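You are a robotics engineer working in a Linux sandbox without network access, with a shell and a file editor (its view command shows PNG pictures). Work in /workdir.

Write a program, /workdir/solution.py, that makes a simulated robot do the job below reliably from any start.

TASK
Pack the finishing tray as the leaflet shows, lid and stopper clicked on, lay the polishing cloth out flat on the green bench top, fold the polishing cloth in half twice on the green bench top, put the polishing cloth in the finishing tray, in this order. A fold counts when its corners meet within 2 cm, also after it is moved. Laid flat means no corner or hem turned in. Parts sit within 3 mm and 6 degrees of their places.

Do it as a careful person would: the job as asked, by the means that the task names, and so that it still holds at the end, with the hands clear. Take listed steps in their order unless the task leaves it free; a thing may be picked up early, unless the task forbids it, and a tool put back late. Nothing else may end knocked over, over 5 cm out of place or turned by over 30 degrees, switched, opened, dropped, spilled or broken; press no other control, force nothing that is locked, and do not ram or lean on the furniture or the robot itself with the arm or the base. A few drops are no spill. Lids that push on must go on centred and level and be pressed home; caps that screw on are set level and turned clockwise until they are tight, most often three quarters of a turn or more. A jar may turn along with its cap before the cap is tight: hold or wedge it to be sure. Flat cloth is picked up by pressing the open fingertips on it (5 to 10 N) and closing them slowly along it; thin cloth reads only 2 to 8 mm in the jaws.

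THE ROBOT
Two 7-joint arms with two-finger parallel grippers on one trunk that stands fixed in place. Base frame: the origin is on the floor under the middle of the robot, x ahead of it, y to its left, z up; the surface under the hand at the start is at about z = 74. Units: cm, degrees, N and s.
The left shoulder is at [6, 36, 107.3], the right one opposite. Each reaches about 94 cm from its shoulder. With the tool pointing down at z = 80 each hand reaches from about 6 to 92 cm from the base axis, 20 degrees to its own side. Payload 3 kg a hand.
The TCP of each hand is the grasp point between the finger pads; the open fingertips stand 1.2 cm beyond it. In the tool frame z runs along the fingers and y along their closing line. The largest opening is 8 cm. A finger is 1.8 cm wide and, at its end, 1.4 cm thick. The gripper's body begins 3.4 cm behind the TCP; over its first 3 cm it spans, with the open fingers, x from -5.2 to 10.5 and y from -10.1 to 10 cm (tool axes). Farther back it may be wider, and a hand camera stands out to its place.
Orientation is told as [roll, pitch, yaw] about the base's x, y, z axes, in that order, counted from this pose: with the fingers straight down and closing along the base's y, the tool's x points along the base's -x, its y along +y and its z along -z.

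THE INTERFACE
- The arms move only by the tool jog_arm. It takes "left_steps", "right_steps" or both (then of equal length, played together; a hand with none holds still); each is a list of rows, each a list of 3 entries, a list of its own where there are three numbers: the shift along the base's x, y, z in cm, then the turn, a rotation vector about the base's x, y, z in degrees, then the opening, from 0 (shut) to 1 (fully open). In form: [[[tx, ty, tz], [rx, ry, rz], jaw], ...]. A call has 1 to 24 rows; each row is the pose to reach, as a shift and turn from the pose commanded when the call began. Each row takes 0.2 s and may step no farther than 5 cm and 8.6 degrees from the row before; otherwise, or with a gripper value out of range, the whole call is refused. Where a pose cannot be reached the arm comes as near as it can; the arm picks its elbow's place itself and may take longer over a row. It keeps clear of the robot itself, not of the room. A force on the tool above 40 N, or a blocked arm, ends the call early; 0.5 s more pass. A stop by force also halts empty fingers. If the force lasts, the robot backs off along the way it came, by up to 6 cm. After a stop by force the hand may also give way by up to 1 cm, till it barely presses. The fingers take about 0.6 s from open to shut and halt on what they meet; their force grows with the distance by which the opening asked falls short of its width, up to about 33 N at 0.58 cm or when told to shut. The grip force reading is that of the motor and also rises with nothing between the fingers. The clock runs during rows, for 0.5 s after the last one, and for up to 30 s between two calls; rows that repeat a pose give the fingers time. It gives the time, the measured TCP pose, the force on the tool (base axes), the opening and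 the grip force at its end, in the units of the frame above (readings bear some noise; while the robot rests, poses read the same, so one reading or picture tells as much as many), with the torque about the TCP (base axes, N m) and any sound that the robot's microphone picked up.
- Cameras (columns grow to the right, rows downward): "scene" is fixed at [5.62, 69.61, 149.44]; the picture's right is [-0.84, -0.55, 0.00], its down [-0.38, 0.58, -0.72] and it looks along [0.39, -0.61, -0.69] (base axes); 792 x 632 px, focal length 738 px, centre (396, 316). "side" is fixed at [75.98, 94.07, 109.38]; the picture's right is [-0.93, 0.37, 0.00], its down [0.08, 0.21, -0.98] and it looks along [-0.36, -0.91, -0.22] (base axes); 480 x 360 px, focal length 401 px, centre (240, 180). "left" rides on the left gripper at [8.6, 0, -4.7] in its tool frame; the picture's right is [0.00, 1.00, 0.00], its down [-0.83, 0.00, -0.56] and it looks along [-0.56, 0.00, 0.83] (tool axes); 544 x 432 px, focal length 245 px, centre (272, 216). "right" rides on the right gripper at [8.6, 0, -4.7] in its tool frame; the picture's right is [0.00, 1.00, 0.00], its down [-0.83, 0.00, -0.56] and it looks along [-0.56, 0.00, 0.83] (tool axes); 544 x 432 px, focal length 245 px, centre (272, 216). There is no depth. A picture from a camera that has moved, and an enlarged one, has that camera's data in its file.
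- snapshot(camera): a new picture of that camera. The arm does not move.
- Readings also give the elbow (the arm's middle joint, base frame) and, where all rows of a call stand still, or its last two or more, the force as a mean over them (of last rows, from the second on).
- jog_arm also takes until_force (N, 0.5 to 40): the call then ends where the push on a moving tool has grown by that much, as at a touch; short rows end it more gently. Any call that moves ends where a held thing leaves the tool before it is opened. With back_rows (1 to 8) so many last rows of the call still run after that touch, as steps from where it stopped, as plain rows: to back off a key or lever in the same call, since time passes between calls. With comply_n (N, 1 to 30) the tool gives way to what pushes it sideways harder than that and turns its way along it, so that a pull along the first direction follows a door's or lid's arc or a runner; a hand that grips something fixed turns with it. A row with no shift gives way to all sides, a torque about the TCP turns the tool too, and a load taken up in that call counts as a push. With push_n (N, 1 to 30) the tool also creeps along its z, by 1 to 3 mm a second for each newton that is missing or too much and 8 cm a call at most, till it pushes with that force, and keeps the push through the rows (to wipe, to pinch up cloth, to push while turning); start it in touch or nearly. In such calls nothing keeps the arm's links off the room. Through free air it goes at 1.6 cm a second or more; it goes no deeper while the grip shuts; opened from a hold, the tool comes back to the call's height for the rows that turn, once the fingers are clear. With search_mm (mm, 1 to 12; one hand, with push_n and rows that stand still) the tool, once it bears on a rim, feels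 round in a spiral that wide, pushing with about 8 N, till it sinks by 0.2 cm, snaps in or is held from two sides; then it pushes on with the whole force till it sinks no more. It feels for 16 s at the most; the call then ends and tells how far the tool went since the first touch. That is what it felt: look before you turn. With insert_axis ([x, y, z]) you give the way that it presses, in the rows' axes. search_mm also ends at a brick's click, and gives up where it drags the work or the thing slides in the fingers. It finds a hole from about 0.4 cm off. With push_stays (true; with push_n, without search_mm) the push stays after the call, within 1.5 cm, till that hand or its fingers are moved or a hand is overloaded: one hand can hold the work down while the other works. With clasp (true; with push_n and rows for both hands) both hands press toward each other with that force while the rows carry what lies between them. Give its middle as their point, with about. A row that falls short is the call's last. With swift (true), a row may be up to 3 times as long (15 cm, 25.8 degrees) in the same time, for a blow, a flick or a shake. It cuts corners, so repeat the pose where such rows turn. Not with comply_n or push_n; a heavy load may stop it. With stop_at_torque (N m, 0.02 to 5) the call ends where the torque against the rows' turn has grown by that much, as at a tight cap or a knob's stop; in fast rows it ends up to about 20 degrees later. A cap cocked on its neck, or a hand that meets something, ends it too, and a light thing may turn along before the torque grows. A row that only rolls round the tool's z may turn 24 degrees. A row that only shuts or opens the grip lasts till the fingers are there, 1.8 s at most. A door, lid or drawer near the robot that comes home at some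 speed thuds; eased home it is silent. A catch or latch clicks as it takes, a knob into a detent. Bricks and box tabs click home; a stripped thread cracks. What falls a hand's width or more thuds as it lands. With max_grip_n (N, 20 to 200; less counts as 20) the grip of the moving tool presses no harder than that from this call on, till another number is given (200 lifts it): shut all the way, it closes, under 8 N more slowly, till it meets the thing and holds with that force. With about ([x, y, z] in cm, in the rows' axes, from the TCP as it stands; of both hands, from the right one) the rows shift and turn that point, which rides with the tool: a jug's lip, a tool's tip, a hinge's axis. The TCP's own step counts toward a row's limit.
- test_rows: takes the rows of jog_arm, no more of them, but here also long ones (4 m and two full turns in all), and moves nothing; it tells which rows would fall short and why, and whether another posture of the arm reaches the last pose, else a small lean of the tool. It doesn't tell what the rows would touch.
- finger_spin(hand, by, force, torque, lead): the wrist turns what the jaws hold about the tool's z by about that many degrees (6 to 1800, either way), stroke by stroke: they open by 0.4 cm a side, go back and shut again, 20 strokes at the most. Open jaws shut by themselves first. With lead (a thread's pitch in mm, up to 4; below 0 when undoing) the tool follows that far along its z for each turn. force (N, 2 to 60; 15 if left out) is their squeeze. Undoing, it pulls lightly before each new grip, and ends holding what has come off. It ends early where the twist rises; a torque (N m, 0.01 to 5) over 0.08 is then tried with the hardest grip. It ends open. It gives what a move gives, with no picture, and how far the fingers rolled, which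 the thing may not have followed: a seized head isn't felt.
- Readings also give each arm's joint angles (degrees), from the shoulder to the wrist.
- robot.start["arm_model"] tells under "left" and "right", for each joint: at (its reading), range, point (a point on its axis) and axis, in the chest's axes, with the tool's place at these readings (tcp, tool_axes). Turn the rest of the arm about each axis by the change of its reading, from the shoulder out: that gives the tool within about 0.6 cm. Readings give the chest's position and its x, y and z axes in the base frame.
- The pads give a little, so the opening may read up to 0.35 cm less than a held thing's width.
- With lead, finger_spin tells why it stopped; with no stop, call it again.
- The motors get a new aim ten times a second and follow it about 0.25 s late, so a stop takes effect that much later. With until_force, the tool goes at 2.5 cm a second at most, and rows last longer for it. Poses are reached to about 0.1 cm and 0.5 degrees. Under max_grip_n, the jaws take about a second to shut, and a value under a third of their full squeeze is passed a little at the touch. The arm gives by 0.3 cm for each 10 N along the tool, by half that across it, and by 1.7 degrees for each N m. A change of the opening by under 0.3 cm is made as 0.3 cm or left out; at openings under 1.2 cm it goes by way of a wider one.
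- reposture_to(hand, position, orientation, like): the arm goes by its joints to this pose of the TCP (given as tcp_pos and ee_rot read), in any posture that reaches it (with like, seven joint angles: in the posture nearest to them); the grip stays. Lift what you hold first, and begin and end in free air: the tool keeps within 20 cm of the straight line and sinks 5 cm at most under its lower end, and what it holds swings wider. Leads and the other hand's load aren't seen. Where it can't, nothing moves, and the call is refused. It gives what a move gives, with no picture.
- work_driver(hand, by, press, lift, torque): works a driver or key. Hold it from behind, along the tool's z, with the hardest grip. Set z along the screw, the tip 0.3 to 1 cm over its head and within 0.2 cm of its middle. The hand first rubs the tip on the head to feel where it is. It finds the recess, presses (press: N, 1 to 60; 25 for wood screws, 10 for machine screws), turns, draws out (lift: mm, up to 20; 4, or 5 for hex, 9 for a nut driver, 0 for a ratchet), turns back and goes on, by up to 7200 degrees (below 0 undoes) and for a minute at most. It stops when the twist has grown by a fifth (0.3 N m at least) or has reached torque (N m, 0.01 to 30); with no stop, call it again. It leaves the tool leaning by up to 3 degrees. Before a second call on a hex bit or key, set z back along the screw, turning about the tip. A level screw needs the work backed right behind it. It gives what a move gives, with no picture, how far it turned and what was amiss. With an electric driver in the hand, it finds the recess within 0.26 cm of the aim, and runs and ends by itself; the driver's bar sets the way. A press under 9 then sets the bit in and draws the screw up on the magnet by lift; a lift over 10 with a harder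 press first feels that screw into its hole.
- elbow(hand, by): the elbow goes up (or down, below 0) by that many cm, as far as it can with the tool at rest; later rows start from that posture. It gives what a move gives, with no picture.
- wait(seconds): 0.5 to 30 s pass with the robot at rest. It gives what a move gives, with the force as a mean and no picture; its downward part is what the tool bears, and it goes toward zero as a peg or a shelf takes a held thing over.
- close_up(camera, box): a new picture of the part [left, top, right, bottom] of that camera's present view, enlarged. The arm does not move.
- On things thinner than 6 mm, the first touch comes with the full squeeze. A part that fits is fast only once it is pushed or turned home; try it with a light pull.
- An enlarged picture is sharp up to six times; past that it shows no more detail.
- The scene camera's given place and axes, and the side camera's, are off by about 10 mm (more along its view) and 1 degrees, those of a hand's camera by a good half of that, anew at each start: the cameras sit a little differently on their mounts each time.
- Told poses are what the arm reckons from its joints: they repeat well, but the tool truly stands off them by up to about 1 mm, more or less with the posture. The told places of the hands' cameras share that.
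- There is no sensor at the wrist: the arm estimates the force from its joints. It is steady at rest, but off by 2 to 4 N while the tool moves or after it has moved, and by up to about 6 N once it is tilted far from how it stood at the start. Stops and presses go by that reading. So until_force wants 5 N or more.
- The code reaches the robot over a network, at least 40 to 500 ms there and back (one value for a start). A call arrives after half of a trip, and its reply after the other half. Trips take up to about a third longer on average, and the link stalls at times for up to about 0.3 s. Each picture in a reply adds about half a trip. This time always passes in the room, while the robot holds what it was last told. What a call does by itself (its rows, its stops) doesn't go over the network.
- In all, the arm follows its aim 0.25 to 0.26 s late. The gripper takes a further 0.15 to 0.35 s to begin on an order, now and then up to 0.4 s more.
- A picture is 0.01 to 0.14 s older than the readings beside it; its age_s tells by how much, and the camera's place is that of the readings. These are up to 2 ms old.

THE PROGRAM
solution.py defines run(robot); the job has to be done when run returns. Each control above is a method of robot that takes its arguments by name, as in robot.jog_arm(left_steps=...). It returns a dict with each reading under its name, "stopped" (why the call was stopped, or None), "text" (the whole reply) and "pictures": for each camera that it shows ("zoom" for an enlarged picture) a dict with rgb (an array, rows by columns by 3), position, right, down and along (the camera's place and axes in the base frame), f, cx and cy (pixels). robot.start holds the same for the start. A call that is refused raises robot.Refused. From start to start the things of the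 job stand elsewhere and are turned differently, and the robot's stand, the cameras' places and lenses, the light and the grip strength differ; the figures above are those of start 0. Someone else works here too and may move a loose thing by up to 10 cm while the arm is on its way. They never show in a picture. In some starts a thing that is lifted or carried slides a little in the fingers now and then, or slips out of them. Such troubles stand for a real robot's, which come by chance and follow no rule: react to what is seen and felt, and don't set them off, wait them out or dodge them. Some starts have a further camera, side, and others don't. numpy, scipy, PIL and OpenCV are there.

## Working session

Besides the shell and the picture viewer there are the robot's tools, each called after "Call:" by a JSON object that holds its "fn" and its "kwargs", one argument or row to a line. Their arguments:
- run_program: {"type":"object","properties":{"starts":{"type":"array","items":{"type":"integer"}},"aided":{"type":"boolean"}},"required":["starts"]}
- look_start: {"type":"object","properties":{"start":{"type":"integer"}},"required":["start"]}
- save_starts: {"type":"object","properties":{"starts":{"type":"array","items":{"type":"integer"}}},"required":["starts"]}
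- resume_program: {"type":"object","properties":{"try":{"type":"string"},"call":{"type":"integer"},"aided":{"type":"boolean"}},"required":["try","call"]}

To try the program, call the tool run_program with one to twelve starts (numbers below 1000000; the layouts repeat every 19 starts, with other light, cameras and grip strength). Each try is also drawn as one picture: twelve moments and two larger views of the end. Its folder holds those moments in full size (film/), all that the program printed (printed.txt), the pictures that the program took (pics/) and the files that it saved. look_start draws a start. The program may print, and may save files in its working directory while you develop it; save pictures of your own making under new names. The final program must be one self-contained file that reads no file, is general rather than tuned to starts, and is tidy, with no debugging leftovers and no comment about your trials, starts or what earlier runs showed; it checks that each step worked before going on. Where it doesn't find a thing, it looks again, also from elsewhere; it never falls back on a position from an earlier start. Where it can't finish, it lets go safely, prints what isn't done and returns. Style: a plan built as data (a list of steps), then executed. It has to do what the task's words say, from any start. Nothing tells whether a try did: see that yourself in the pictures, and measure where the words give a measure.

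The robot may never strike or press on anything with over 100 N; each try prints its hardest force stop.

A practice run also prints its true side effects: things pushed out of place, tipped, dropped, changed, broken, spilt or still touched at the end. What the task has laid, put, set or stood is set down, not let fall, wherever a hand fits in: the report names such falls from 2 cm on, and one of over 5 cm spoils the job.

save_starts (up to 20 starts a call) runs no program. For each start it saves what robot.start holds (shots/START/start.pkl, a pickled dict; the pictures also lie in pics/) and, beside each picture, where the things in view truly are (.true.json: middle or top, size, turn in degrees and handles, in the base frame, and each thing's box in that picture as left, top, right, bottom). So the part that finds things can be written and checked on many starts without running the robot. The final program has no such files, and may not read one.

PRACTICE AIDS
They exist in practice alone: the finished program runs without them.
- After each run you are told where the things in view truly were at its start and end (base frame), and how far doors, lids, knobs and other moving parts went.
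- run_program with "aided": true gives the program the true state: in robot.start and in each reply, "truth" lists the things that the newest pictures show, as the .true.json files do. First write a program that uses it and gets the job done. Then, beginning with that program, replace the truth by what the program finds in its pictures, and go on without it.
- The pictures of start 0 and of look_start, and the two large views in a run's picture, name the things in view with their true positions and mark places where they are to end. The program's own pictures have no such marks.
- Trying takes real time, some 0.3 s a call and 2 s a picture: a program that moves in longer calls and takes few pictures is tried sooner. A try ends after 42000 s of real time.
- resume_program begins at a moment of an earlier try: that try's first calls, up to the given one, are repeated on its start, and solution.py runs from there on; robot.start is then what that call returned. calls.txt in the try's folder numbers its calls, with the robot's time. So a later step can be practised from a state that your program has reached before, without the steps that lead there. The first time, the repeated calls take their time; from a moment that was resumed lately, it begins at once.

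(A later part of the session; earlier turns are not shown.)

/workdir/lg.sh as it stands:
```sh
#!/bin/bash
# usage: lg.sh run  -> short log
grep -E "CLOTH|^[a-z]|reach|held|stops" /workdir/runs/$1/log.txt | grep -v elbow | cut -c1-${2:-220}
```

```bash
cd /workdir; cat variant.txt; R=$(ls runs | tail -1); ./lg.sh $R
```

```text
1CLOTH  [[31.2, -16.5, 74.1], [31.3, 16.8, 74.1], [62.6, 16.4, 74.1], [62.2, -13.9, 75.6]] open 0.94 top 75.6
CLOTH held [[30.5, -15.7, 74.2], [30.6, 16.6, 74.1], [62.6, 17.1, 74.1], [61.6, -14.1, 75.6]] open 0.97 top 75.6
CLOTH end [[30.5, -15.7, 74.2], [30.6, 16.6, 74.1], [62.6, 17.1, 74.1], [61.6, -14.1, 75.6]] open 0.97 top 75.6
CLOTH rel [[30.5, -15.7, 74.2], [30.6, 16.6, 74.1], [62.6, 17.1, 74.1], [61.6, -14.1, 75.6]] open 0.97 top 75.6
```

```bash
cd /workdir; ls; ls src exp runs; wc -l src/* exp/common.py; cat build.sh; cat variant.txt
```

```text
__pycache__
build.sh
crop.py
dev.py
exp
lg.sh
pics
runs
sheet.py
shots
solution.py
src
start0
t1.py
t2.py
t3.py
t4.py
t5.py
v
variant.txt
exp:
c1.py
c2.py
c3.py
c4.py
c5.py
c6.py
c7.py
common.py
e1.py
e2.py

runs:
002_start2
003_start0
003_start10
003_start11
003_start2
004_start10
004_start12
004_start16
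004_start2
005_start16
005_start2
006_start0
006_start10
006_start13
006_start14
006_start2
006_start7
007_start0
008_start0
009_start0
010_start0
011_start0
012_start0
013_start0
014_start0
015_start0
016_start0

src:
a_head.py
b_rig.py
c_see.py
d_parts.py
e_bench.py
f_pack.py
g_sheet.py
h_cloth.py
   62 src/a_head.py
  183 src/b_rig.py
  101 src/c_see.py
  210 src/d_parts.py
  186 src/e_bench.py
  245 src/f_pack.py
   71 src/g_sheet.py
  226 src/h_cloth.py
  121 exp/common.py
 1405 total
#!/bin/bash
# usage: build.sh [experiment file]
cd /workdir
cat src/[a-y]_*.py > solution.py
if [ -n "$1" ]; then cat exp/common.py "$1" >> solution.py; else cat src/z_*.py >> solution.py; fi
python3 -m py_compile solution.py && wc -l solution.py
1
```

```bash
cd /workdir; cat src/a_head.py src/b_rig.py
```

```text
from dataclasses import dataclass

import numpy as np
import cv2
from scipy import ndimage, optimize
from scipy.spatial.transform import Rotation, Slerp

HANDS = ("left", "right")
SIDE = {"left": 1.0, "right": -1.0}
OTHER = {"left": "right", "right": "left"}
SHOULDER = {"left": np.array([6.0, 36.0, 107.3]), "right": np.array([6.0, -36.0, 107.3])}
BENCH_Z = 74.0
BENCH_TINT = np.array([0.82, 1.0, 0.87])
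TIP = 1.2
FULL_OPEN = 8.0
TOOL_DOWN = np.diag([-1.0, 1.0, -1.0])
CAMERA_IN_TOOL = np.array([8.6, 0.0, -4.7])
CAMERA_AXES = np.array([[0.0, -0.827, -0.562], [1.0, 0.0, 0.0], [0.0, -0.562, 0.827]])
UP = np.array([0.0, 0.0, 1.0])


class Trouble(Exception):
    """A step could not be carried out."""


class Slipped(Trouble):
    """What the hand held has left the fingers."""


def unit(v):
    v = np.asarray(v, float)
    return v / max(np.linalg.norm(v), 1e-9)


def at(xy, z):
    return np.array([xy[0], xy[1], z], float)


def heading(deg):
    return np.array([np.cos(np.radians(deg)), np.sin(np.radians(deg))])


def bearing(v):
    return np.degrees(np.arctan2(v[1], v[0]))


def across(v):
    """The level vector turned a quarter turn to the left."""
    return np.stack([-v[..., 1], v[..., 0]], -1)


def wrap(deg, period=360.0):
    return (deg + period / 2) % period - period / 2


def turn(axis, deg):
    return Rotation.from_rotvec(unit(axis) * np.radians(deg)).as_matrix()


def tool(yaw=0.0, pitch=0.0, roll=0.0):
    """Tool axes; a positive pitch swings the fingers toward the camera's side."""
    return Rotation.from_euler("xyz", [roll, pitch, yaw], degrees=True).as_matrix() @ TOOL_DOWN


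# ---------------------------------------------------------------- cameras

class View:
    """A picture together with the place and axes of the camera that took it."""

    def __init__(self, picture, correction=None, gain=None):
        self.rgb = np.clip(picture["rgb"] * (1.0 if gain is None else gain), 0, 255).astype(np.uint8)
        self.f = float(picture["f"])
        self.centre = np.array([picture["cx"], picture["cy"]], float) - 0.5
        self.told_pos = np.array(picture["position"], float)
        told = np.column_stack([picture["right"], picture["down"], picture["along"]])
        self.told_axes = Rotation.from_matrix(told).as_matrix()
        self.correct(np.zeros(6) if correction is None else correction)

    def correct(self, correction):
        self.pos = self.told_pos + self.told_axes @ correction[:3]
        self.axes = self.told_axes @ Rotation.from_rotvec(np.radians(correction[3:6])).as_matrix()

    def project(self, points):
        local = (np.asarray(points, float) - self.pos) @ self.axes
        return self.centre + self.f * local[..., :2] / np.maximum(local[..., 2:], 1e-3)

    def rays(self, pixels):
        flat = (np.asarray(pixels, float) - self.centre) / self.f
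        return np.concatenate([flat, np.ones(flat.shape[:-1] + (1,))], -1) @ self.axes.T

    def on_plane(self, pixels, z):
        rays = self.rays(pixels)
        return self.pos + rays * ((z - self.pos[2]) / np.minimum(rays[..., 2:], -1e-3))

    def sample(self, image, points, border=0):
        px = np.clip(self.project(points), -1e4, 1e4).astype(np.float32)
        flat = px.reshape(-1, px.shape[-2], 2)
        out = cv2.remap(image, flat[..., 0], flat[..., 1], cv2.INTER_LINEAR,
                        borderMode=cv2.BORDER_CONSTANT, borderValue=border)
        return out.reshape(px.shape[:-1] + image.shape[2:])


class Grid:
    """A level raster over the bench: rows run along the base's x, columns along its y."""

    def __init__(self, low, high, cell):
        self.low, self.cell = np.array(low, float), cell
        self.shape = tuple(np.ceil((np.array(high) - self.low) / cell).astype(int) + 1)

    def points(self, z):
        return self.world(np.moveaxis(np.indices(self.shape), 0, -1), z)

    def world(self, cells, z=None):
        xy = self.low + self.cell * np.asarray(cells, float)
        return xy if z is None else np.concatenate([xy, np.full(xy.shape[:-1] + (1,), z)], -1)

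    def cells(self, xy):
        return (np.asarray(xy, float)[..., :2] - self.low) / self.cell


# ---------------------------------------------------------------- arms

NEAREST, FARTHEST = 22.3, 69.0


def stretch(hand, position, axes):
    """How far the wrist would stand from the shoulder."""
    arm = position - 20.7 * axes[:, 2] - SHOULDER[hand]
    along = arm @ axes[:, 2]
    return np.hypot(np.linalg.norm(arm - along * axes[:, 2]) - 8.8, along)


def yaw_of(hand, axes):
    """The tool's yaw, counted the way round that this hand's last joint can take."""
    return wrap(bearing(axes[:, 1]) - 90 + 50 * SIDE[hand]) - 50 * SIDE[hand]


def twist(hand, position, axes):
    """The last joint's turn from the arm's plane; positive toward its nearer stop."""
    return SIDE[hand] * (yaw_of(hand, axes) - bearing(position - SHOULDER[hand]))


def reachable(hand, position, axes):
    """Whether the hand can take this pose and rise straight up from it."""
    nearest = min(stretch(hand, position + UP * rise, axes) for rise in (0, 6, 12, 18))
    return (nearest > NEAREST + 0.5 and stretch(hand, position, axes) < FARTHEST
            and -185 < twist(hand, position, axes) < 108)


def keep_off(hand, position, axes):
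    """The position, moved away from the shoulder if the elbow could not fold that far."""
    while stretch(hand, position, axes) < NEAREST:
        position = position + 0.2 * unit(at(position - 20.7 * axes[:, 2] - SHOULDER[hand], 0))
    return position


class Rig:
    """The two arms and their cameras, driven by poses in the base frame."""

    def __init__(self, robot):
        self.robot = robot
        self.state = dict(robot.start)
        self.jaw = {h: min(1.0, self.width(h) / FULL_OPEN) for h in HANDS}
        pictures = robot.start["pictures"] or {h: robot.snapshot(camera=h)["pictures"][h] for h in HANDS}
        self.robot_lens = {h: {"f": pictures[h]["f"], "centre": np.array([pictures[h]["cx"], pictures[h]["cy"]])}
                           for h in HANDS}
        self.correction = {}
        self.gain = {}

    def call(self, name, **arguments):
        reply = getattr(self.robot, name)(**arguments)
        if "left_tcp_pos" in reply:
            self.state = reply
        return reply

    def pos(self, hand):
        return np.array(self.state[hand + "_tcp_pos"], float)

    def axes(self, hand):
        roll, pitch, yaw = self.state[hand + "_ee_rot"]
        return tool(yaw, pitch, roll)

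    def width(self, hand):
        return self.state[hand + "_grip_width"]

    def force(self, hand):
        return np.array(self.state[hand + "_wrist_force"], float)

    def rows(self, paths, step, swing):
        """Rows for {hand: [(position, axes, opening), ...]}; None keeps a part of the pose."""
        now = {h: (self.pos(h), self.axes(h), self.jaw[h]) for h in paths}
        origin = dict(now)
        rows = {h: [] for h in paths}
        for leg in zip(*paths.values()):
            goal = {h: tuple(old if new is None else new for old, new in zip(now[h], pose))
                    for h, pose in zip(paths, leg)}
            spin = {h: Rotation.from_matrix(goal[h][1] @ now[h][1].T).as_rotvec() for h in paths}
            count = max(max(np.linalg.norm(goal[h][0] - now[h][0]) / step,
                            np.degrees(np.linalg.norm(spin[h])) / swing) for h in paths)
            count = max(1, int(np.ceil(count - 1e-6)))
            for h in paths:
                for share in np.arange(1, count + 1) / count:
                    axes = Rotation.from_rotvec(share * spin[h]).as_matrix() @ now[h][1]
                    rows[h].append((keep_off(h, now[h][0] + share * (goal[h][0] - now[h][0]), axes), axes,
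                                    now[h][2] + share * (goal[h][2] - now[h][2])))
            now = goal
        return origin, rows

    def follow(self, paths, step=4.0, swing=8.0, **options):
        """Move the hands together through their waypoints; ends early where a call is stopped."""
        origin, rows = self.rows(paths, step, swing)
        total = len(next(iter(rows.values())))
        size = int(np.ceil(total / np.ceil(total / 21)))
        for first in range(0, total, size):
            steps = {}
            for h in paths:
                chunk = rows[h][first:first + size]
                steps[h + "_steps"] = [
                    [(p - origin[h][0]).tolist(),
                     Rotation.from_matrix(axes @ origin[h][1].T).as_rotvec(degrees=True).tolist(),
                     float(np.clip(jaw, 0, 1))] for p, axes, jaw in chunk]
                origin[h] = chunk[-1]
                self.jaw[h] = chunk[-1][2]
            reply = self.call("jog_arm", **steps, **options)
            if reply["stopped"]:
                break
        return reply

    def move(self, hand, position=None, axes=None, jaw=None, **options):
        return self.follow({hand: [(position, axes, jaw)]}, **options)

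    def raise_elbows(self):
        """Bring back an elbow that has swung in toward the other arm."""
        for h in HANDS:
            wrist = self.pos(h) - 20.7 * self.axes(h)[:, 2] - SHOULDER[h]
            if SIDE[h] * (self.state[h + "_elbow"] - SHOULDER[h])[:2] @ across(unit(wrist[:2])) < -6:
                self.call("elbow", hand=h, by=20)

    def look(self, camera):
        picture = self.call("snapshot", camera=camera)["pictures"][camera]
        return View(picture, self.correction.get(camera), self.gain.get(camera))

    def zoom(self, camera, box):
        picture = self.call("close_up", camera=camera, box=[int(round(b)) for b in box])["pictures"]["zoom"]
        return View(picture, self.correction.get(camera), self.gain.get(camera))
```

```bash
cd /workdir; cat src/g_sheet.py src/h_cloth.py
```

```text
# ---------------------------------------------------------------- the cloth's outline

CLOTH_SIDE = 33.3
SPACING = 0.25


class Outline:
    """The cloth's edge on the bench, anticlockwise from above, from several views."""

    def __init__(self, views, site, z=BENCH_Z + 0.1):
        self.grid = grid = Grid(site.bench[0] - 3, site.bench[1], 0.125)
        points = grid.points(z)
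        seen = np.array([v.sample(clear_of_fingers(v).astype(np.float32), points) > 0.99 for v in views])
        hits = np.array([v.sample(colours(v)["yellow"].astype(np.float32), points) > 0.5 for v in views]) & seen
        common = (hits == seen).all(0) & seen.any(0)
        common = ndimage.binary_opening(common, np.ones((3, 3)))
        labels, _ = ndimage.label(common)
        sizes = np.bincount(labels[site.open_bench(points) & common], minlength=1)
        if sizes.max() * grid.cell ** 2 < 60:
            raise Trouble("the cloth is not in sight")
        self.mask = ndimage.binary_fill_holes(labels == sizes.argmax())
        self.area = self.mask.sum() * grid.cell ** 2
        self.centre = grid.world(np.argwhere(self.mask).mean(0))
        loop = max(cv2.findContours(self.mask.astype(np.uint8), cv2.RETR_EXTERNAL, cv2.CHAIN_APPROX_NONE)[0], key=len)
        loop = ndimage.gaussian_filter1d(grid.world(loop[:, 0, ::-1]), 1.5, 0, mode="wrap")
        loop = loop if cv2.contourArea(loop.astype(np.float32), True) > 0 else loop[::-1]
        loop = np.vstack([loop, loop[:1]])
        run = np.r_[0, np.cumsum(np.linalg.norm(np.diff(loop, axis=0), axis=1))]
        self.edge = np.column_stack([np.interp(np.arange(0, run[-1], SPACING), run, loop[:, k]) for k in (0, 1)])
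        blur = ndimage.distance_transform_edt(ndimage.binary_closing(hits.any(0))) * grid.cell
        self.raised = ndimage.map_coordinates(blur, grid.cells(self.edge).T, order=1)

    def ahead(self, cm):
        return np.roll(self.edge, -int(round(cm / SPACING)), 0)

    def angles(self, near=0.75, far=3.5):
        """The inner angle at each point of the edge, in degrees."""
        onward, back = self.ahead(far) - self.ahead(near), self.ahead(-far) - self.ahead(-near)
        return (bearing(back.T) - bearing(onward.T)) % 360

    def tips(self, widest=150.0):
        """Indices of the edge's convex points."""
        sharp = self.angles(0.0, 2.0)
        return np.flatnonzero((sharp == ndimage.minimum_filter1d(sharp, 21, mode="wrap")) & (sharp < widest))

    def inward(self, index):
        return unit(unit(self.ahead(3.0)[index] - self.edge[index]) + unit(self.ahead(-3.0)[index] - self.edge[index]))

    def hem_spot(self, index, toward, along, inside):
        """A point this far from a corner along its hem that leads toward another point, and the inward way."""
        sides = [unit(self.ahead(6.0 * way)[index] - self.ahead(0.75 * way)[index]) for way in (1, -1)]
        way = 1 if (sides[0] - sides[1]) @ (toward - self.edge[index]) > 0 else -1
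        inward = way * across(sides[(1 - way) // 2])
        return self.ahead((along - 0.2) * way)[index] + inside * inward, inward

    def run(self, index, way):
        """How far the edge goes on straight from this point, forward (1) or backward (-1)."""
        points = np.roll(self.edge, -index, 0)[::way][:int(1.1 * CLOTH_SIDE / SPACING)] - self.edge[index]
        for last in range(len(points) - 1, 0, -1):
            if np.abs(points[:last] @ across(unit(points[last]))).max() < 0.45 + 0.025 * last * SPACING:
                return last * SPACING
        return 0.0

    def corners(self):
        """Points that look like the cloth's own corners, as {index: likeness from 0 to 1}."""
        angles = self.angles()
        raised = ndimage.uniform_filter1d(self.raised, 29, mode="wrap")
        return {i: np.exp(-0.5 * ((angles[i] - 88) / 17) ** 2) / (1 + (raised[i] / 0.9) ** 4)
                for i in self.tips(125.0)}


# ---------------------------------------------------------------- handling the cloth

PINCH_OPENING = 4.6
HEM_ALONG, HEM_INSIDE = 3.5, 1.3


def tip_height(axes):
    """How far the TCP stands above the fingers' lowest edge."""
    return TIP * abs(axes[2, 2]) + 0.9 * abs(axes[2, 0])


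class ClothHands:
    """Looking at the cloth, pinching it up and laying it down."""

    def __init__(self, site):
        self.site, self.rig = site, site.rig
        self.front, self.back = site.bench[0][0], site.leaflet[:, 0].min()
        self.middle = np.array([(self.front + self.back) / 2, max(0.0, site.tray.foot[1] + 38)])
        self.where = site.heap[:, :2].mean(0) if len(site.heap) else self.middle

    def lift_hands(self, z=100.0):
        self.rig.follow({h: [(at(self.rig.pos(h), max(self.rig.pos(h)[2], z)), None, None)] for h in HANDS})

    def look(self, tag=""):
        rig, views = self.rig, []
        self.lift_hands()
        x, y = min(self.where[0], 56.0), float(np.clip(self.where[1], -8, 14))
        for back, z, pitch in ((0, 119, 21), (18, 117, -2)):
            poses = {h: eye_pose([max(x - back, 22), y + 18 * SIDE[h], z], 0, pitch) for h in HANDS}
            midway = {h: tool(yaw_of(h, rig.axes(h)) / 2) for h in HANDS}
            rig.follow({h: [((rig.pos(h) + poses[h][0]) / 2, midway[h], 1.0), (*poses[h], 1.0)] for h in HANDS})
            views += [rig.look(h) for h in HANDS]
        outline = Outline(views, self.site)
        self.where = outline.centre
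        note(rig, views, outline, tag)
        return outline

    def pinches(self, hand, xy, inward, swivel=70):
        """Poses for a pinch here as (cost, position, axes), best first; the ridge runs along inward."""
        obstacles, found = self.site.obstacles(), []
        for off in (0, 20, -20, 45, -45, 70, -70, 180, 160, -160, 135, -135):
            for pitch in (0, 15, 30, -15, -30):
                axes = tool(bearing(inward) + off, pitch)
                position = at(xy, BENCH_Z + 0.1 + tip_height(axes))
                if (abs(wrap(off, 180)) <= swivel and pitch > -20 and reachable(hand, position, axes)
                        and clearance(obstacles, position, axes, PINCH_OPENING) > 0.8):
                    cost = abs(wrap(off, 180)) / 30 + abs(pitch) / 15 + abs(twist(hand, position, axes) + 10) / 120
                    found.append((cost, position, axes))
        return sorted(found, key=lambda pinch: pinch[0])

    def pinch_pair(self, first, second):
        """Poses for both hands at these two (point, inward) spots, or None."""
        best = (np.inf, None)
        for left, right in ((first, second), (second, first)):
            if unit(left[0] - right[0])[1] < -0.2:
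                continue
            for a in self.pinches("left", *left)[:16]:
                for b in self.pinches("right", *right)[:16]:
                    cost = a[0] + b[0] - unit(left[0] - right[0])[1]
                    if cost < best[0] and clearance(hand_points(*a[1:]), *b[1:], PINCH_OPENING) > 3.0:
                        best = (cost, {"left": a[1:], "right": b[1:]})
        return best[1]

    def pinch(self, poses, opening=PINCH_OPENING):
        """Press the open fingertips on the cloth and close them along it; whether every hand holds it."""
        rig, jaw, legs = self.rig, opening / FULL_OPEN, {}
        if hasattr(rig, 'last_o'): mark(rig, [p for p, _ in poses.values()])
        for h, (position, axes) in poses.items():
            wide = at(position[:2] + [-3, 6 * SIDE[h] * (len(poses) - 1)], 101.0)
            midway = tool((yaw_of(h, rig.axes(h)) + yaw_of(h, axes)) / 2)
            legs[h] = [((rig.pos(h) + wide) / 2, midway, jaw), (wide, axes, jaw), (at(position, 85.0), axes, jaw)]
        rig.follow(legs)
        rig.raise_elbows()
        rig.follow({h: [(position + UP * 1.2, axes, None)] for h, (position, axes) in poses.items()}, step=2.0)
        for h, (position, axes) in poses.items():
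            if np.linalg.norm((rig.pos(h) - position)[:2]) > 1.0:
                return False
            rig.move(h, position - UP * 0.5, axes, step=0.25, until_force=6.0)
            closing = [jaw] * 4 + list(np.linspace(jaw, 0, 9)[1:]) + [0.0] * 2
            rig.call("jog_arm", **{h + "_steps": [[[0, 0, 0], [0, 0, 0], float(j)] for j in closing]}, push_n=7.0)
            rig.jaw[h] = 0.0
        rig.follow({h: [(rig.pos(h) + UP * 3, None, None)] for h in poses}, step=1.5)
        return all(self.holds(h) for h in poses)

    def holds(self, hand):
        return 0.08 < self.rig.width(hand) < 1.5

    def release(self, hands=HANDS, opening=PINCH_OPENING):
        rig, jaw = self.rig, opening / FULL_OPEN
        rig.follow({h: [(None, None, jaw / 2), (None, None, jaw), (None, None, jaw), (None, None, jaw),
                        (rig.pos(h) + UP * 8, None, None)] for h in hands}, step=2.0)

    def trail(self, outline):
        """Lift the cloth by a tip and draw it far along the bench, so that its lowest corner trails."""
        rig, site = self.rig, self.site
        angles = outline.angles()
        for index in sorted(outline.tips(170.0), key=lambda i: angles[i]):
            inward = outline.inward(index)
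            options = self.pinches("left", outline.edge[index] + 2.5 * inward, inward)
            if options:
                break
        else:
            raise Trouble("no edge of the cloth is within reach")
        site.park("right")
        if not self.pinch({"left": options[0][1:]}):
            return self.release(["left"])
        x = float(np.clip(self.back - 17, 39, 52))
        start, end = np.array([x, site.tray.foot[1] + 15, 118.0]), np.array([x, site.bench[1][1] - 4, 76.5])
        axes = tool(-90, -35)
        while stretch("left", start, axes) > FARTHEST - 2:
            start[1] += 1.0
        here = rig.pos("left")
        rig.follow({"left": [(at((here + [x, here[1], 0]) / 2, 100), None, None),
                             (np.array([x, min(here[1], 20), 118]), tool((yaw_of("left", rig.axes("left")) - 90) / 2), None),
                             (start, axes, None)]}, step=3.0)
        corners(rig, "hang")
        rig.follow({"left": [(start + [0, 14, -6], None, None), (end + [0, -8, 2], tool(-90), None), (end, None, None)]}, step=3.0)
        self.release(["left"])
        self.where = end[:2] - [0, 22]

    def pull_taut(self):
        """Move the hands apart until the cloth pulls; their distance, or None if it never did."""
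        rig = self.rig
        while np.linalg.norm(rig.pos("left") - rig.pos("right")) < 1.45 * CLOTH_SIDE:
            apart = {h: [(rig.pos(h) + [0, 3.0 * SIDE[h], 0], None, None)] for h in HANDS}
            if rig.follow(apart, step=0.2, until_force=5.0)["stopped"] or not all(map(self.holds, HANDS)):
                break
        return np.linalg.norm(rig.pos("left") - rig.pos("right"))

    def hang(self):
        """Lift the cloth in both hands and pull it taut; the distance between the hands."""
        rig = self.rig
        held = {h: rig.pos(h) for h in HANDS}
        centre, span = (held["left"] + held["right"]) / 2, held["left"] - held["right"]
        spin, gap = wrap(90 - bearing(span)), np.linalg.norm(span)
        top = at(self.middle, 112.0)
        yaws = {h: SIDE[h] * np.clip(SIDE[h] * (yaw_of(h, rig.axes(h)) + spin), -185, 30) for h in HANDS}
        rig.follow({h: [(at((centre + top) / 2 + turn(UP, spin / 2) @ (held[h] - centre), 96),
                         turn(UP, spin / 2) @ rig.axes(h), None),
                        (top + [0, SIDE[h] * gap / 2, 0], tool(yaws[h]), None)] for h in HANDS}, step=2.5)
        rig.raise_elbows()
        gap = self.pull_taut()
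        log("gap", gap); corners(rig, "hang", "side")
        return gap - 0.9

    def lay(self, gap, profile):
        """Carry the hanging cloth along (x, height) points, leaning the hands as their reach needs."""
        rig, obstacles, paths = self.rig, self.site.obstacles(), {}
        for h in HANDS:
            upright, paths[h] = tool(yaw_of(h, rig.axes(h))), []
            for x, height in profile:
                position = np.array([x, self.middle[1] + SIDE[h] * gap / 2, BENCH_Z + TIP + height])
                leans = [turn((0, 1, 0), a) @ upright for a in (0, 10, -10, 20, -20, 30, 40)]
                axes = next((a for a in leans if stretch(h, position, a) > NEAREST + 1.5
                             and clearance(obstacles, position, a, PINCH_OPENING) > 0.8), upright)
                paths[h].append((position, axes, None))
        rig.follow({h: paths[h][:1] for h in HANDS}, step=2.0)
        rig.call("wait", seconds=1.5); corners(rig, "start", "side")
        rig.follow({h: paths[h][1:] for h in HANDS}, step=2.5)
        corners(rig, "end", "side")
        self.where = self.middle

    def lay_toward(self, gap):
        start, end = self.back - 2, self.front + 5
        self.lay(gap, [(start, 34), (start - 8, 29), (start - 17, 20), (end + 2, 4), (end, 1)])
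        self.release()

    def lay_away(self, gap):
        start, end = self.front - 5, self.back - 3.7
        self.lay(gap, [(start, 32), (start + 8, 24), (start + 18, 14), (start + 29, 3), (end - 3, 0.8), (end, 0.6)])
        self.smooth_off(HANDS)

    def smooth_off(self, hands):
        """Open the fingers along the bench, which draws the pinched ridge flat."""
        rig = self.rig
        for h in hands:
            rig.move(h, at(rig.pos(h), BENCH_Z - 0.4 + tip_height(rig.axes(h))), step=0.25, until_force=5.0)
        jaws = np.linspace(0, PINCH_OPENING / FULL_OPEN, 7)[1:]
        rig.follow({h: [(None, None, j) for j in (*jaws, jaws[-1])] + [(rig.pos(h) + UP * 8, None, None)] for h in hands}, step=1.5)

    def corner_pair(self, outline):
        """Pinch poses at two neighbouring corners, or None."""
        found, likeness = [], outline.corners()
        for i, a in likeness.items():
            for j, b in likeness.items():
                gap = np.linalg.norm(outline.edge[i] - outline.edge[j])
                if i < j and min(a, b) > 0.45 and 0.85 < gap / CLOTH_SIDE < 1.05:
                    found.append((a * b - abs(gap / CLOTH_SIDE - 1) + (outline.edge[i] + outline.edge[j])[0] / 500, i, j))
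        for _, i, j in sorted(found, reverse=True):
            spots = [(*outline.hem_spot(a, outline.edge[b], HEM_ALONG, HEM_INSIDE), 0) for a, b in ((i, j), (j, i))]
            poses = self.pinch_pair(*spots)
            if poses:
                return poses
        return None

    def corner_and_hem(self, outline):
        """Pinch poses at a corner and far along one of its hems, or None."""
        found = [(a * outline.run(i, way), i, way) for i, a in outline.corners().items() for way in (1, -1)
                 if a > 0.45 and outline.run(i, way) > 13]
        for _, i, way in sorted(found, reverse=True):
            j = (i + way * int((outline.run(i, way) - 2.5) / SPACING)) % len(outline.edge)
            inward = across(unit(outline.ahead(1.5)[j] - outline.ahead(-1.5)[j]))
            poses = self.pinch_pair((outline.edge[i] + 4.0 * outline.inward(i), outline.inward(i)),
                                    (outline.edge[j] + 1.6 * inward, inward))
            if poses:
                return poses
        return None

    def spread(self, rounds=8):
        for _ in range(rounds):
            outline = self.look()
            if outline.area > 0.94 * CLOTH_SIDE ** 2:
                return outline
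            pair = self.corner_pair(outline)
            poses = pair or self.corner_and_hem(outline)
            if poses is None:
                self.trail(outline)
            elif not self.pinch(poses):
                self.release()
            elif pair:
                self.lay_away(self.hang())
            else:
                self.lay_toward(self.hang())
        return self.look()
```

```bash
cd /workdir; cat exp/common.py exp/c7.py exp/c5.py exp/e2.py; cat lg.sh sheet.py
```

```text
import pickle, time, os
def truth(rig, name, key="centre"):
    for t in rig.last_truth[::-1]:
        if t["name"] == name and key in t: return t
_call = Rig.call
def _logged(self, name, **a):
    t0 = time.time()
    r = _call(self, name, **a)
    self.n = getattr(self, "n", 0) + 1
    if "truth" in r:
        self.last_truth = getattr(self, "last_truth", list(self.robot.start.get("truth", []))) 
        keep = {(t["name"], "top" in t): t for t in self.last_truth + r["truth"]}
        self.last_truth = list(keep.values())
    if name not in ("snapshot", "close_up", "test_rows"):
        hs = [h for h in HANDS if h + "_steps" in a or a.get("hand") == h] or HANDS
        extra = {k: v for k, v in r.items() if not k.startswith(("left_", "right_", "chest", "left joints", "right joints")) and k not in ("text", "truth", "pictures", "time_s", "stopped")}
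        log("#%d %s t=%.0f (%.0fs)" % (self.n, name.replace("jog_arm", ""), r.get("time_s", 0), time.time() - t0),
              *["%s %s %s w%.2f F%s e%.0f" % (h[0], r[h + "_tcp_pos"], [round(v) for v in r[h + "_ee_rot"]], r[h + "_grip_width"], r[h + "_wrist_force"], lean(self, h)) for h in hs],
              (r["stopped"] or "")[:40], {k[:25]: v for k, v in extra.items() if not k.startswith("stopped")} or "")
    return r
Rig.call = _logged
def lean(rig, h):
    wrist = rig.pos(h) - 20.7 * rig.axes(h)[:, 2] - SHOULDER[h]
    return SIDE[h] * (np.array(rig.state[h + "_elbow"]) - SHOULDER[h])[:2] @ across(unit(wrist[:2]))
def tidy_elbows(rig):
    for h in HANDS:
        if lean(rig, h) < -3: rig.call("elbow", hand=h, by=20)
def dump(name, obj):
    pickle.dump(obj, open(name + ".pkl", "wb"))
def raw(view):
    return dict(rgb=view.rgb, f=view.f, cx=view.centre[0] + .5, cy=view.centre[1] + .5, position=view.told_pos,
                right=view.told_axes[:, 0], down=view.told_axes[:, 1], along=view.told_axes[:, 2])
_logf = open("log.txt", "a")
def log(*a):
    print(*a, file=_logf, flush=True)
def resume(robot, folder):
    S = pickle.load(open("/workdir/runs/%s/site.pkl" % folder, "rb"))
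    r = robot.wait(seconds=0.5)
    r["pictures"] = {h: dict(f=S["lens"][h]["f"], cx=S["lens"][h]["centre"][0], cy=S["lens"][h]["centre"][1]) for h in HANDS}
    robot.start = r
    rig = Rig(robot); rig.last_truth = r.get("truth", []); rig.n = 1
    for h in HANDS:
        if rig.width(h) < 1.5: rig.jaw[h] = 0.0
    rig.correction, rig.gain = S["corr"], S["gain"]
    site = Workplace(rig); site.bench, site.leaflet, site.tray = S["bench"], S["leaflet"], Place(*S["tray"])
    for p in (TIN, BOTTLE, BLOCK): site.places[p.name] = Place(site.tray.point(POCKETS[p.name], POCKET_FLOOR), 90)
    dump("site", S)
    return rig, site
def corners(rig, tag="", cam="scene"):
    if cam: rig.look(cam)
    t = truth(rig, "polishing cloth")
    if t is None: return None
    log("CLOTH", tag, t["own_corners"], "open", t["lies_open"], "top", t["top_z"])
    return np.array(t["own_corners"])
def shot(rig, view, tag, low=(20, -35), high=(85, 45)):
    g = Grid(low, high, 0.125); im = view.sample(view.rgb, g.points(74.2)).copy()
    t = truth(rig, "polishing cloth")
    if t:
        for k, p in enumerate(t["own_corners"]):
            q = g.cells(view.on_plane(view.project(p), 74.2)).astype(int)
            cv2.circle(im, (int(q[1]), int(q[0])), 4, (255, 0, 0), 1); cv2.putText(im, str(k), (int(q[1]) + 5, int(q[0])), 0, 0.5, (255, 0, 0), 1)
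        tag += " %.2f" % t["lies_open"]
    cv2.putText(im, tag, (5, 18), 0, 0.6, (255, 255, 255), 2)
    rig.shots = getattr(rig, "shots", 0) + 1
    cv2.imwrite("shot_%02d.png" % rig.shots, im[:, :, ::-1])
def draw(rig, view, o, tag, marks=()):
    g = Grid(o.centre - 24, o.centre + 24, 0.1); im = view.sample(view.rgb, g.points(74.1)).copy()
    P = lambda p: tuple(int(v) for v in g.cells(p)[::-1])
    for p, r in zip(o.edge, o.raised): cv2.circle(im, P(p), 1, (0, 255, 255) if r < 0.35 else (255, 0, 255), -1)
    A = o.angles()
    Q = o.corners()
    for i in o.tips(): cv2.putText(im, "%.0f" % A[i] + ("/%.1f" % Q[i] if i in Q else ""), P(o.edge[i]), 0, 0.5, (255, 255, 255), 1)
    t = truth(rig, "polishing cloth")
    if t:
        for k, p in enumerate(t["own_corners"]):
            cv2.circle(im, P(np.array(p)), 5, (255, 0, 0), 1 if p[2] < 74.4 else 2); cv2.putText(im, str(k), P(np.array(p) + [1.5, 0.6, 0]), 0, 0.5, (255, 0, 0), 1)
        tag += " %.2f" % t["lies_open"]
    for p in marks: cv2.drawMarker(im, P(np.array(p)), (0, 0, 255), 0, 14, 2)
    cv2.putText(im, tag + " A%.0f" % o.area, (5, 18), 0, 0.6, (255, 255, 255), 2)
    rig.shots = getattr(rig, "shots", 0) + 1
    cv2.imwrite("shot_%02d.png" % rig.shots, im[:, :, ::-1])

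def note(rig, views, o, tag):
    corners(rig, tag, cam=None); log("calls", rig.n)
    rig.looks = getattr(rig, "looks", 0) + 1
    dump("look_%02d" % rig.looks, dict(views=[(raw(v), rig.correction[h]) for v, h in zip(views, HANDS * 2)], truth=truth(rig, "polishing cloth")))
    draw(rig, views[0], o, "%d %s" % (rig.looks, tag)); rig.last_o = o
def mark(rig, pts):
    f = "shot_%02d.png" % rig.shots; im = cv2.imread(f); g = Grid(rig.last_o.centre - 24, rig.last_o.centre + 24, 0.1)
    for p in pts: cv2.drawMarker(im, tuple(int(v) for v in g.cells(p)[::-1]), (255, 0, 0), 0, 14, 2)
    cv2.imwrite(f, im)
def iron(ch, h, corner, way, inside, pitch=0, force=5.0, hover=None):
    rig = ch.rig
    way = unit(way); n = across(way); n = n if n @ (ch.where - corner) > 0 else -n
    p0 = corner - 7.5 * way + inside * n
    yaw = wrap(bearing(way) - 90, 180)
    ax = tool(yaw, pitch); z = BENCH_Z + 0.1 + tip_height(ax)
    rig.follow({h: [(at(p0, 95), ax, 0.0), (at(p0, z + 1.2), None, None)]}, step=3.5)
    if hover is None:
        rig.move(h, at(p0, z - 0.5), step=0.25, until_force=5.0)
        rows = [[[0, 0, 0], [0, 0, 0], 0.0]] * 3 + [[[*(way * w / 2), 0], [0, 0, 0], float(w / 8)] for w in np.linspace(0, 8, 17)[1:]]
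        rig.call("jog_arm", **{h + "_steps": rows + rows[-1:]}, push_n=force); rig.jaw[h] = 1.0
    else:
        rig.move(h, at(p0, z + hover)); rig.move(h, at(p0 + 9.5 * way, z + hover), step=0.7)
    rig.move(h, rig.pos(h) + UP * 20)
def variant():
    f = "/workdir/variant.txt"; k = int(open(f).read()); open(f, "w").write(str(k + 1)); return k
def zoom_at(rig, h, point, radius):
    local = (point - rig.pos(h)) @ rig.axes(h) - CAMERA_IN_TOOL; lens = rig.robot_lens[h]
    depth = local @ CAMERA_AXES[:, 2]; mid = lens["centre"] + lens["f"] * (local @ CAMERA_AXES[:, :2]) / depth
    half = np.minimum(lens["f"] * radius / depth * np.array([1.26, 1.0]), lens["centre"]); mid = np.clip(mid, half, 2 * lens["centre"] - half)
    return rig.zoom(h, [*(mid - half), *(mid + half)])
def keep(rig, view, tag=""):
    im = view.rgb.copy(); t = truth(rig, "polishing cloth")
    for k, p in enumerate(t["own_corners"] if t else []):
        q = view.project(p).astype(int); cv2.circle(im, (int(q[0]), int(q[1])), 6, (255, 0, 0), 2); cv2.putText(im, str(k), (int(q[0]) + 8, int(q[1])), 0, 0.8, (255, 0, 0), 2)
    cv2.putText(im, tag, (5, 28), 0, 0.9, (255, 255, 255), 2)
    rig.shots = getattr(rig, "shots", 0) + 1
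    cv2.imwrite("shot_%02d.png" % rig.shots, cv2.resize(im, (544, 432), interpolation=cv2.INTER_AREA)[:, :, ::-1])
def run(robot):
    k = variant()
    rig, site = resume(robot, "006_start0")
    ch = ClothHands(site); ch.where = np.array([47., 0])
    C = corners(rig, cam="right")[:, :2]
    c = {"left": C[1], "right": C[0]}
    # (inside x, inside y, yaw for the left hand, opening)
    ix, iy, yaw, w = [(1.6, 1.1, -90, 3.0), (0.3, 2.3, 0, 3.2), (1.0, 1.0, -135, 3.4)][k]
    poses = {h: (at(c[h] + [ix, -iy * SIDE[h]], 75.3), tool(yaw * SIDE[h])) for h in HANDS}
    print(k, ch.pinch(poses, w), [rig.width(h) for h in HANDS]); corners(rig, "held", "right")
    keep(rig, zoom_at(rig, "left", rig.pos("left"), 4), "v%d held" % k)
    P = {h: poses[h][0] for h in HANDS}; T = {h: at((54, P[h][1]), 75.3) for h in HANDS}
    prof = [(0.15, 4.5), (0.3, 8), (0.45, 10), (0.6, 9), (0.8, 5.5), (0.93, 2.0), (1.0, 0.7)]
    rig.follow({h: [(P[h] + s * (T[h] - P[h]) + UP * z, None, None) for s, z in prof] for h in HANDS}, step=1.5)
    keep(rig, zoom_at(rig, "left", rig.pos("left"), 6), "end"); corners(rig, "end", None)
    ch.release(opening=w)
    rig.follow({h: [(np.array([46, 12.5 * SIDE[h], 86.]), tool(0, 0), 1.0)] for h in HANDS})
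    for h in HANDS: keep(rig, zoom_at(rig, h, np.array([53, 13 * SIDE[h], 74]), 7), "rel")
    corners(rig, "rel", None)
def run(robot):
    rig, site = resume(robot, "006_start0")
    ch = ClothHands(site)
    ch.spread(2)
def run(robot):
    rig = Rig(robot); rig.last_truth = robot.start.get("truth", [])
    site = Workplace(rig); site.survey()
    pk = Packer(site)
    for f, a in [(pk.seat, (TIN,)), (pk.cap, (LID, TIN, 3.15)), (pk.seat, (BOTTLE,)), (pk.cap, (STOPPER, BOTTLE, 7.0)), (pk.seat, (BLOCK,))]:
        for _ in range(3):
            try:
                f(*a); break
            except Slipped as e:
                print(e, a[0].name); site.places.pop(a[0].name, None)
            except Trouble as e:
                print(e); break
    views = site.overview()
    dump("site", dict(corr=rig.correction, gain=rig.gain, bench=site.bench, leaflet=site.leaflet, tray=(site.tray.foot, site.tray.yaw), n=rig.n, lens=rig.robot_lens))
    print("calls", rig.n)
#!/bin/bash
# usage: lg.sh run  -> short log
grep -E "CLOTH|^[a-z]|reach|held|stops" /workdir/runs/$1/log.txt | grep -v elbow | cut -c1-${2:-220}
from dev import *
n=int(sys.argv[1]); w=int(sys.argv[2])
fs=[f for a in sys.argv[3:] for f in sorted(glob.glob(a if '.png' in a else f'runs/{a}/shot_*.png'))]
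ims=[cv2.imread(f)[:,:,::-1] for f in fs]
save('a',tile([cv2.resize(i,(w,int(w*i.shape[0]/i.shape[1])),interpolation=cv2.INTER_AREA) for i in ims],n))
```

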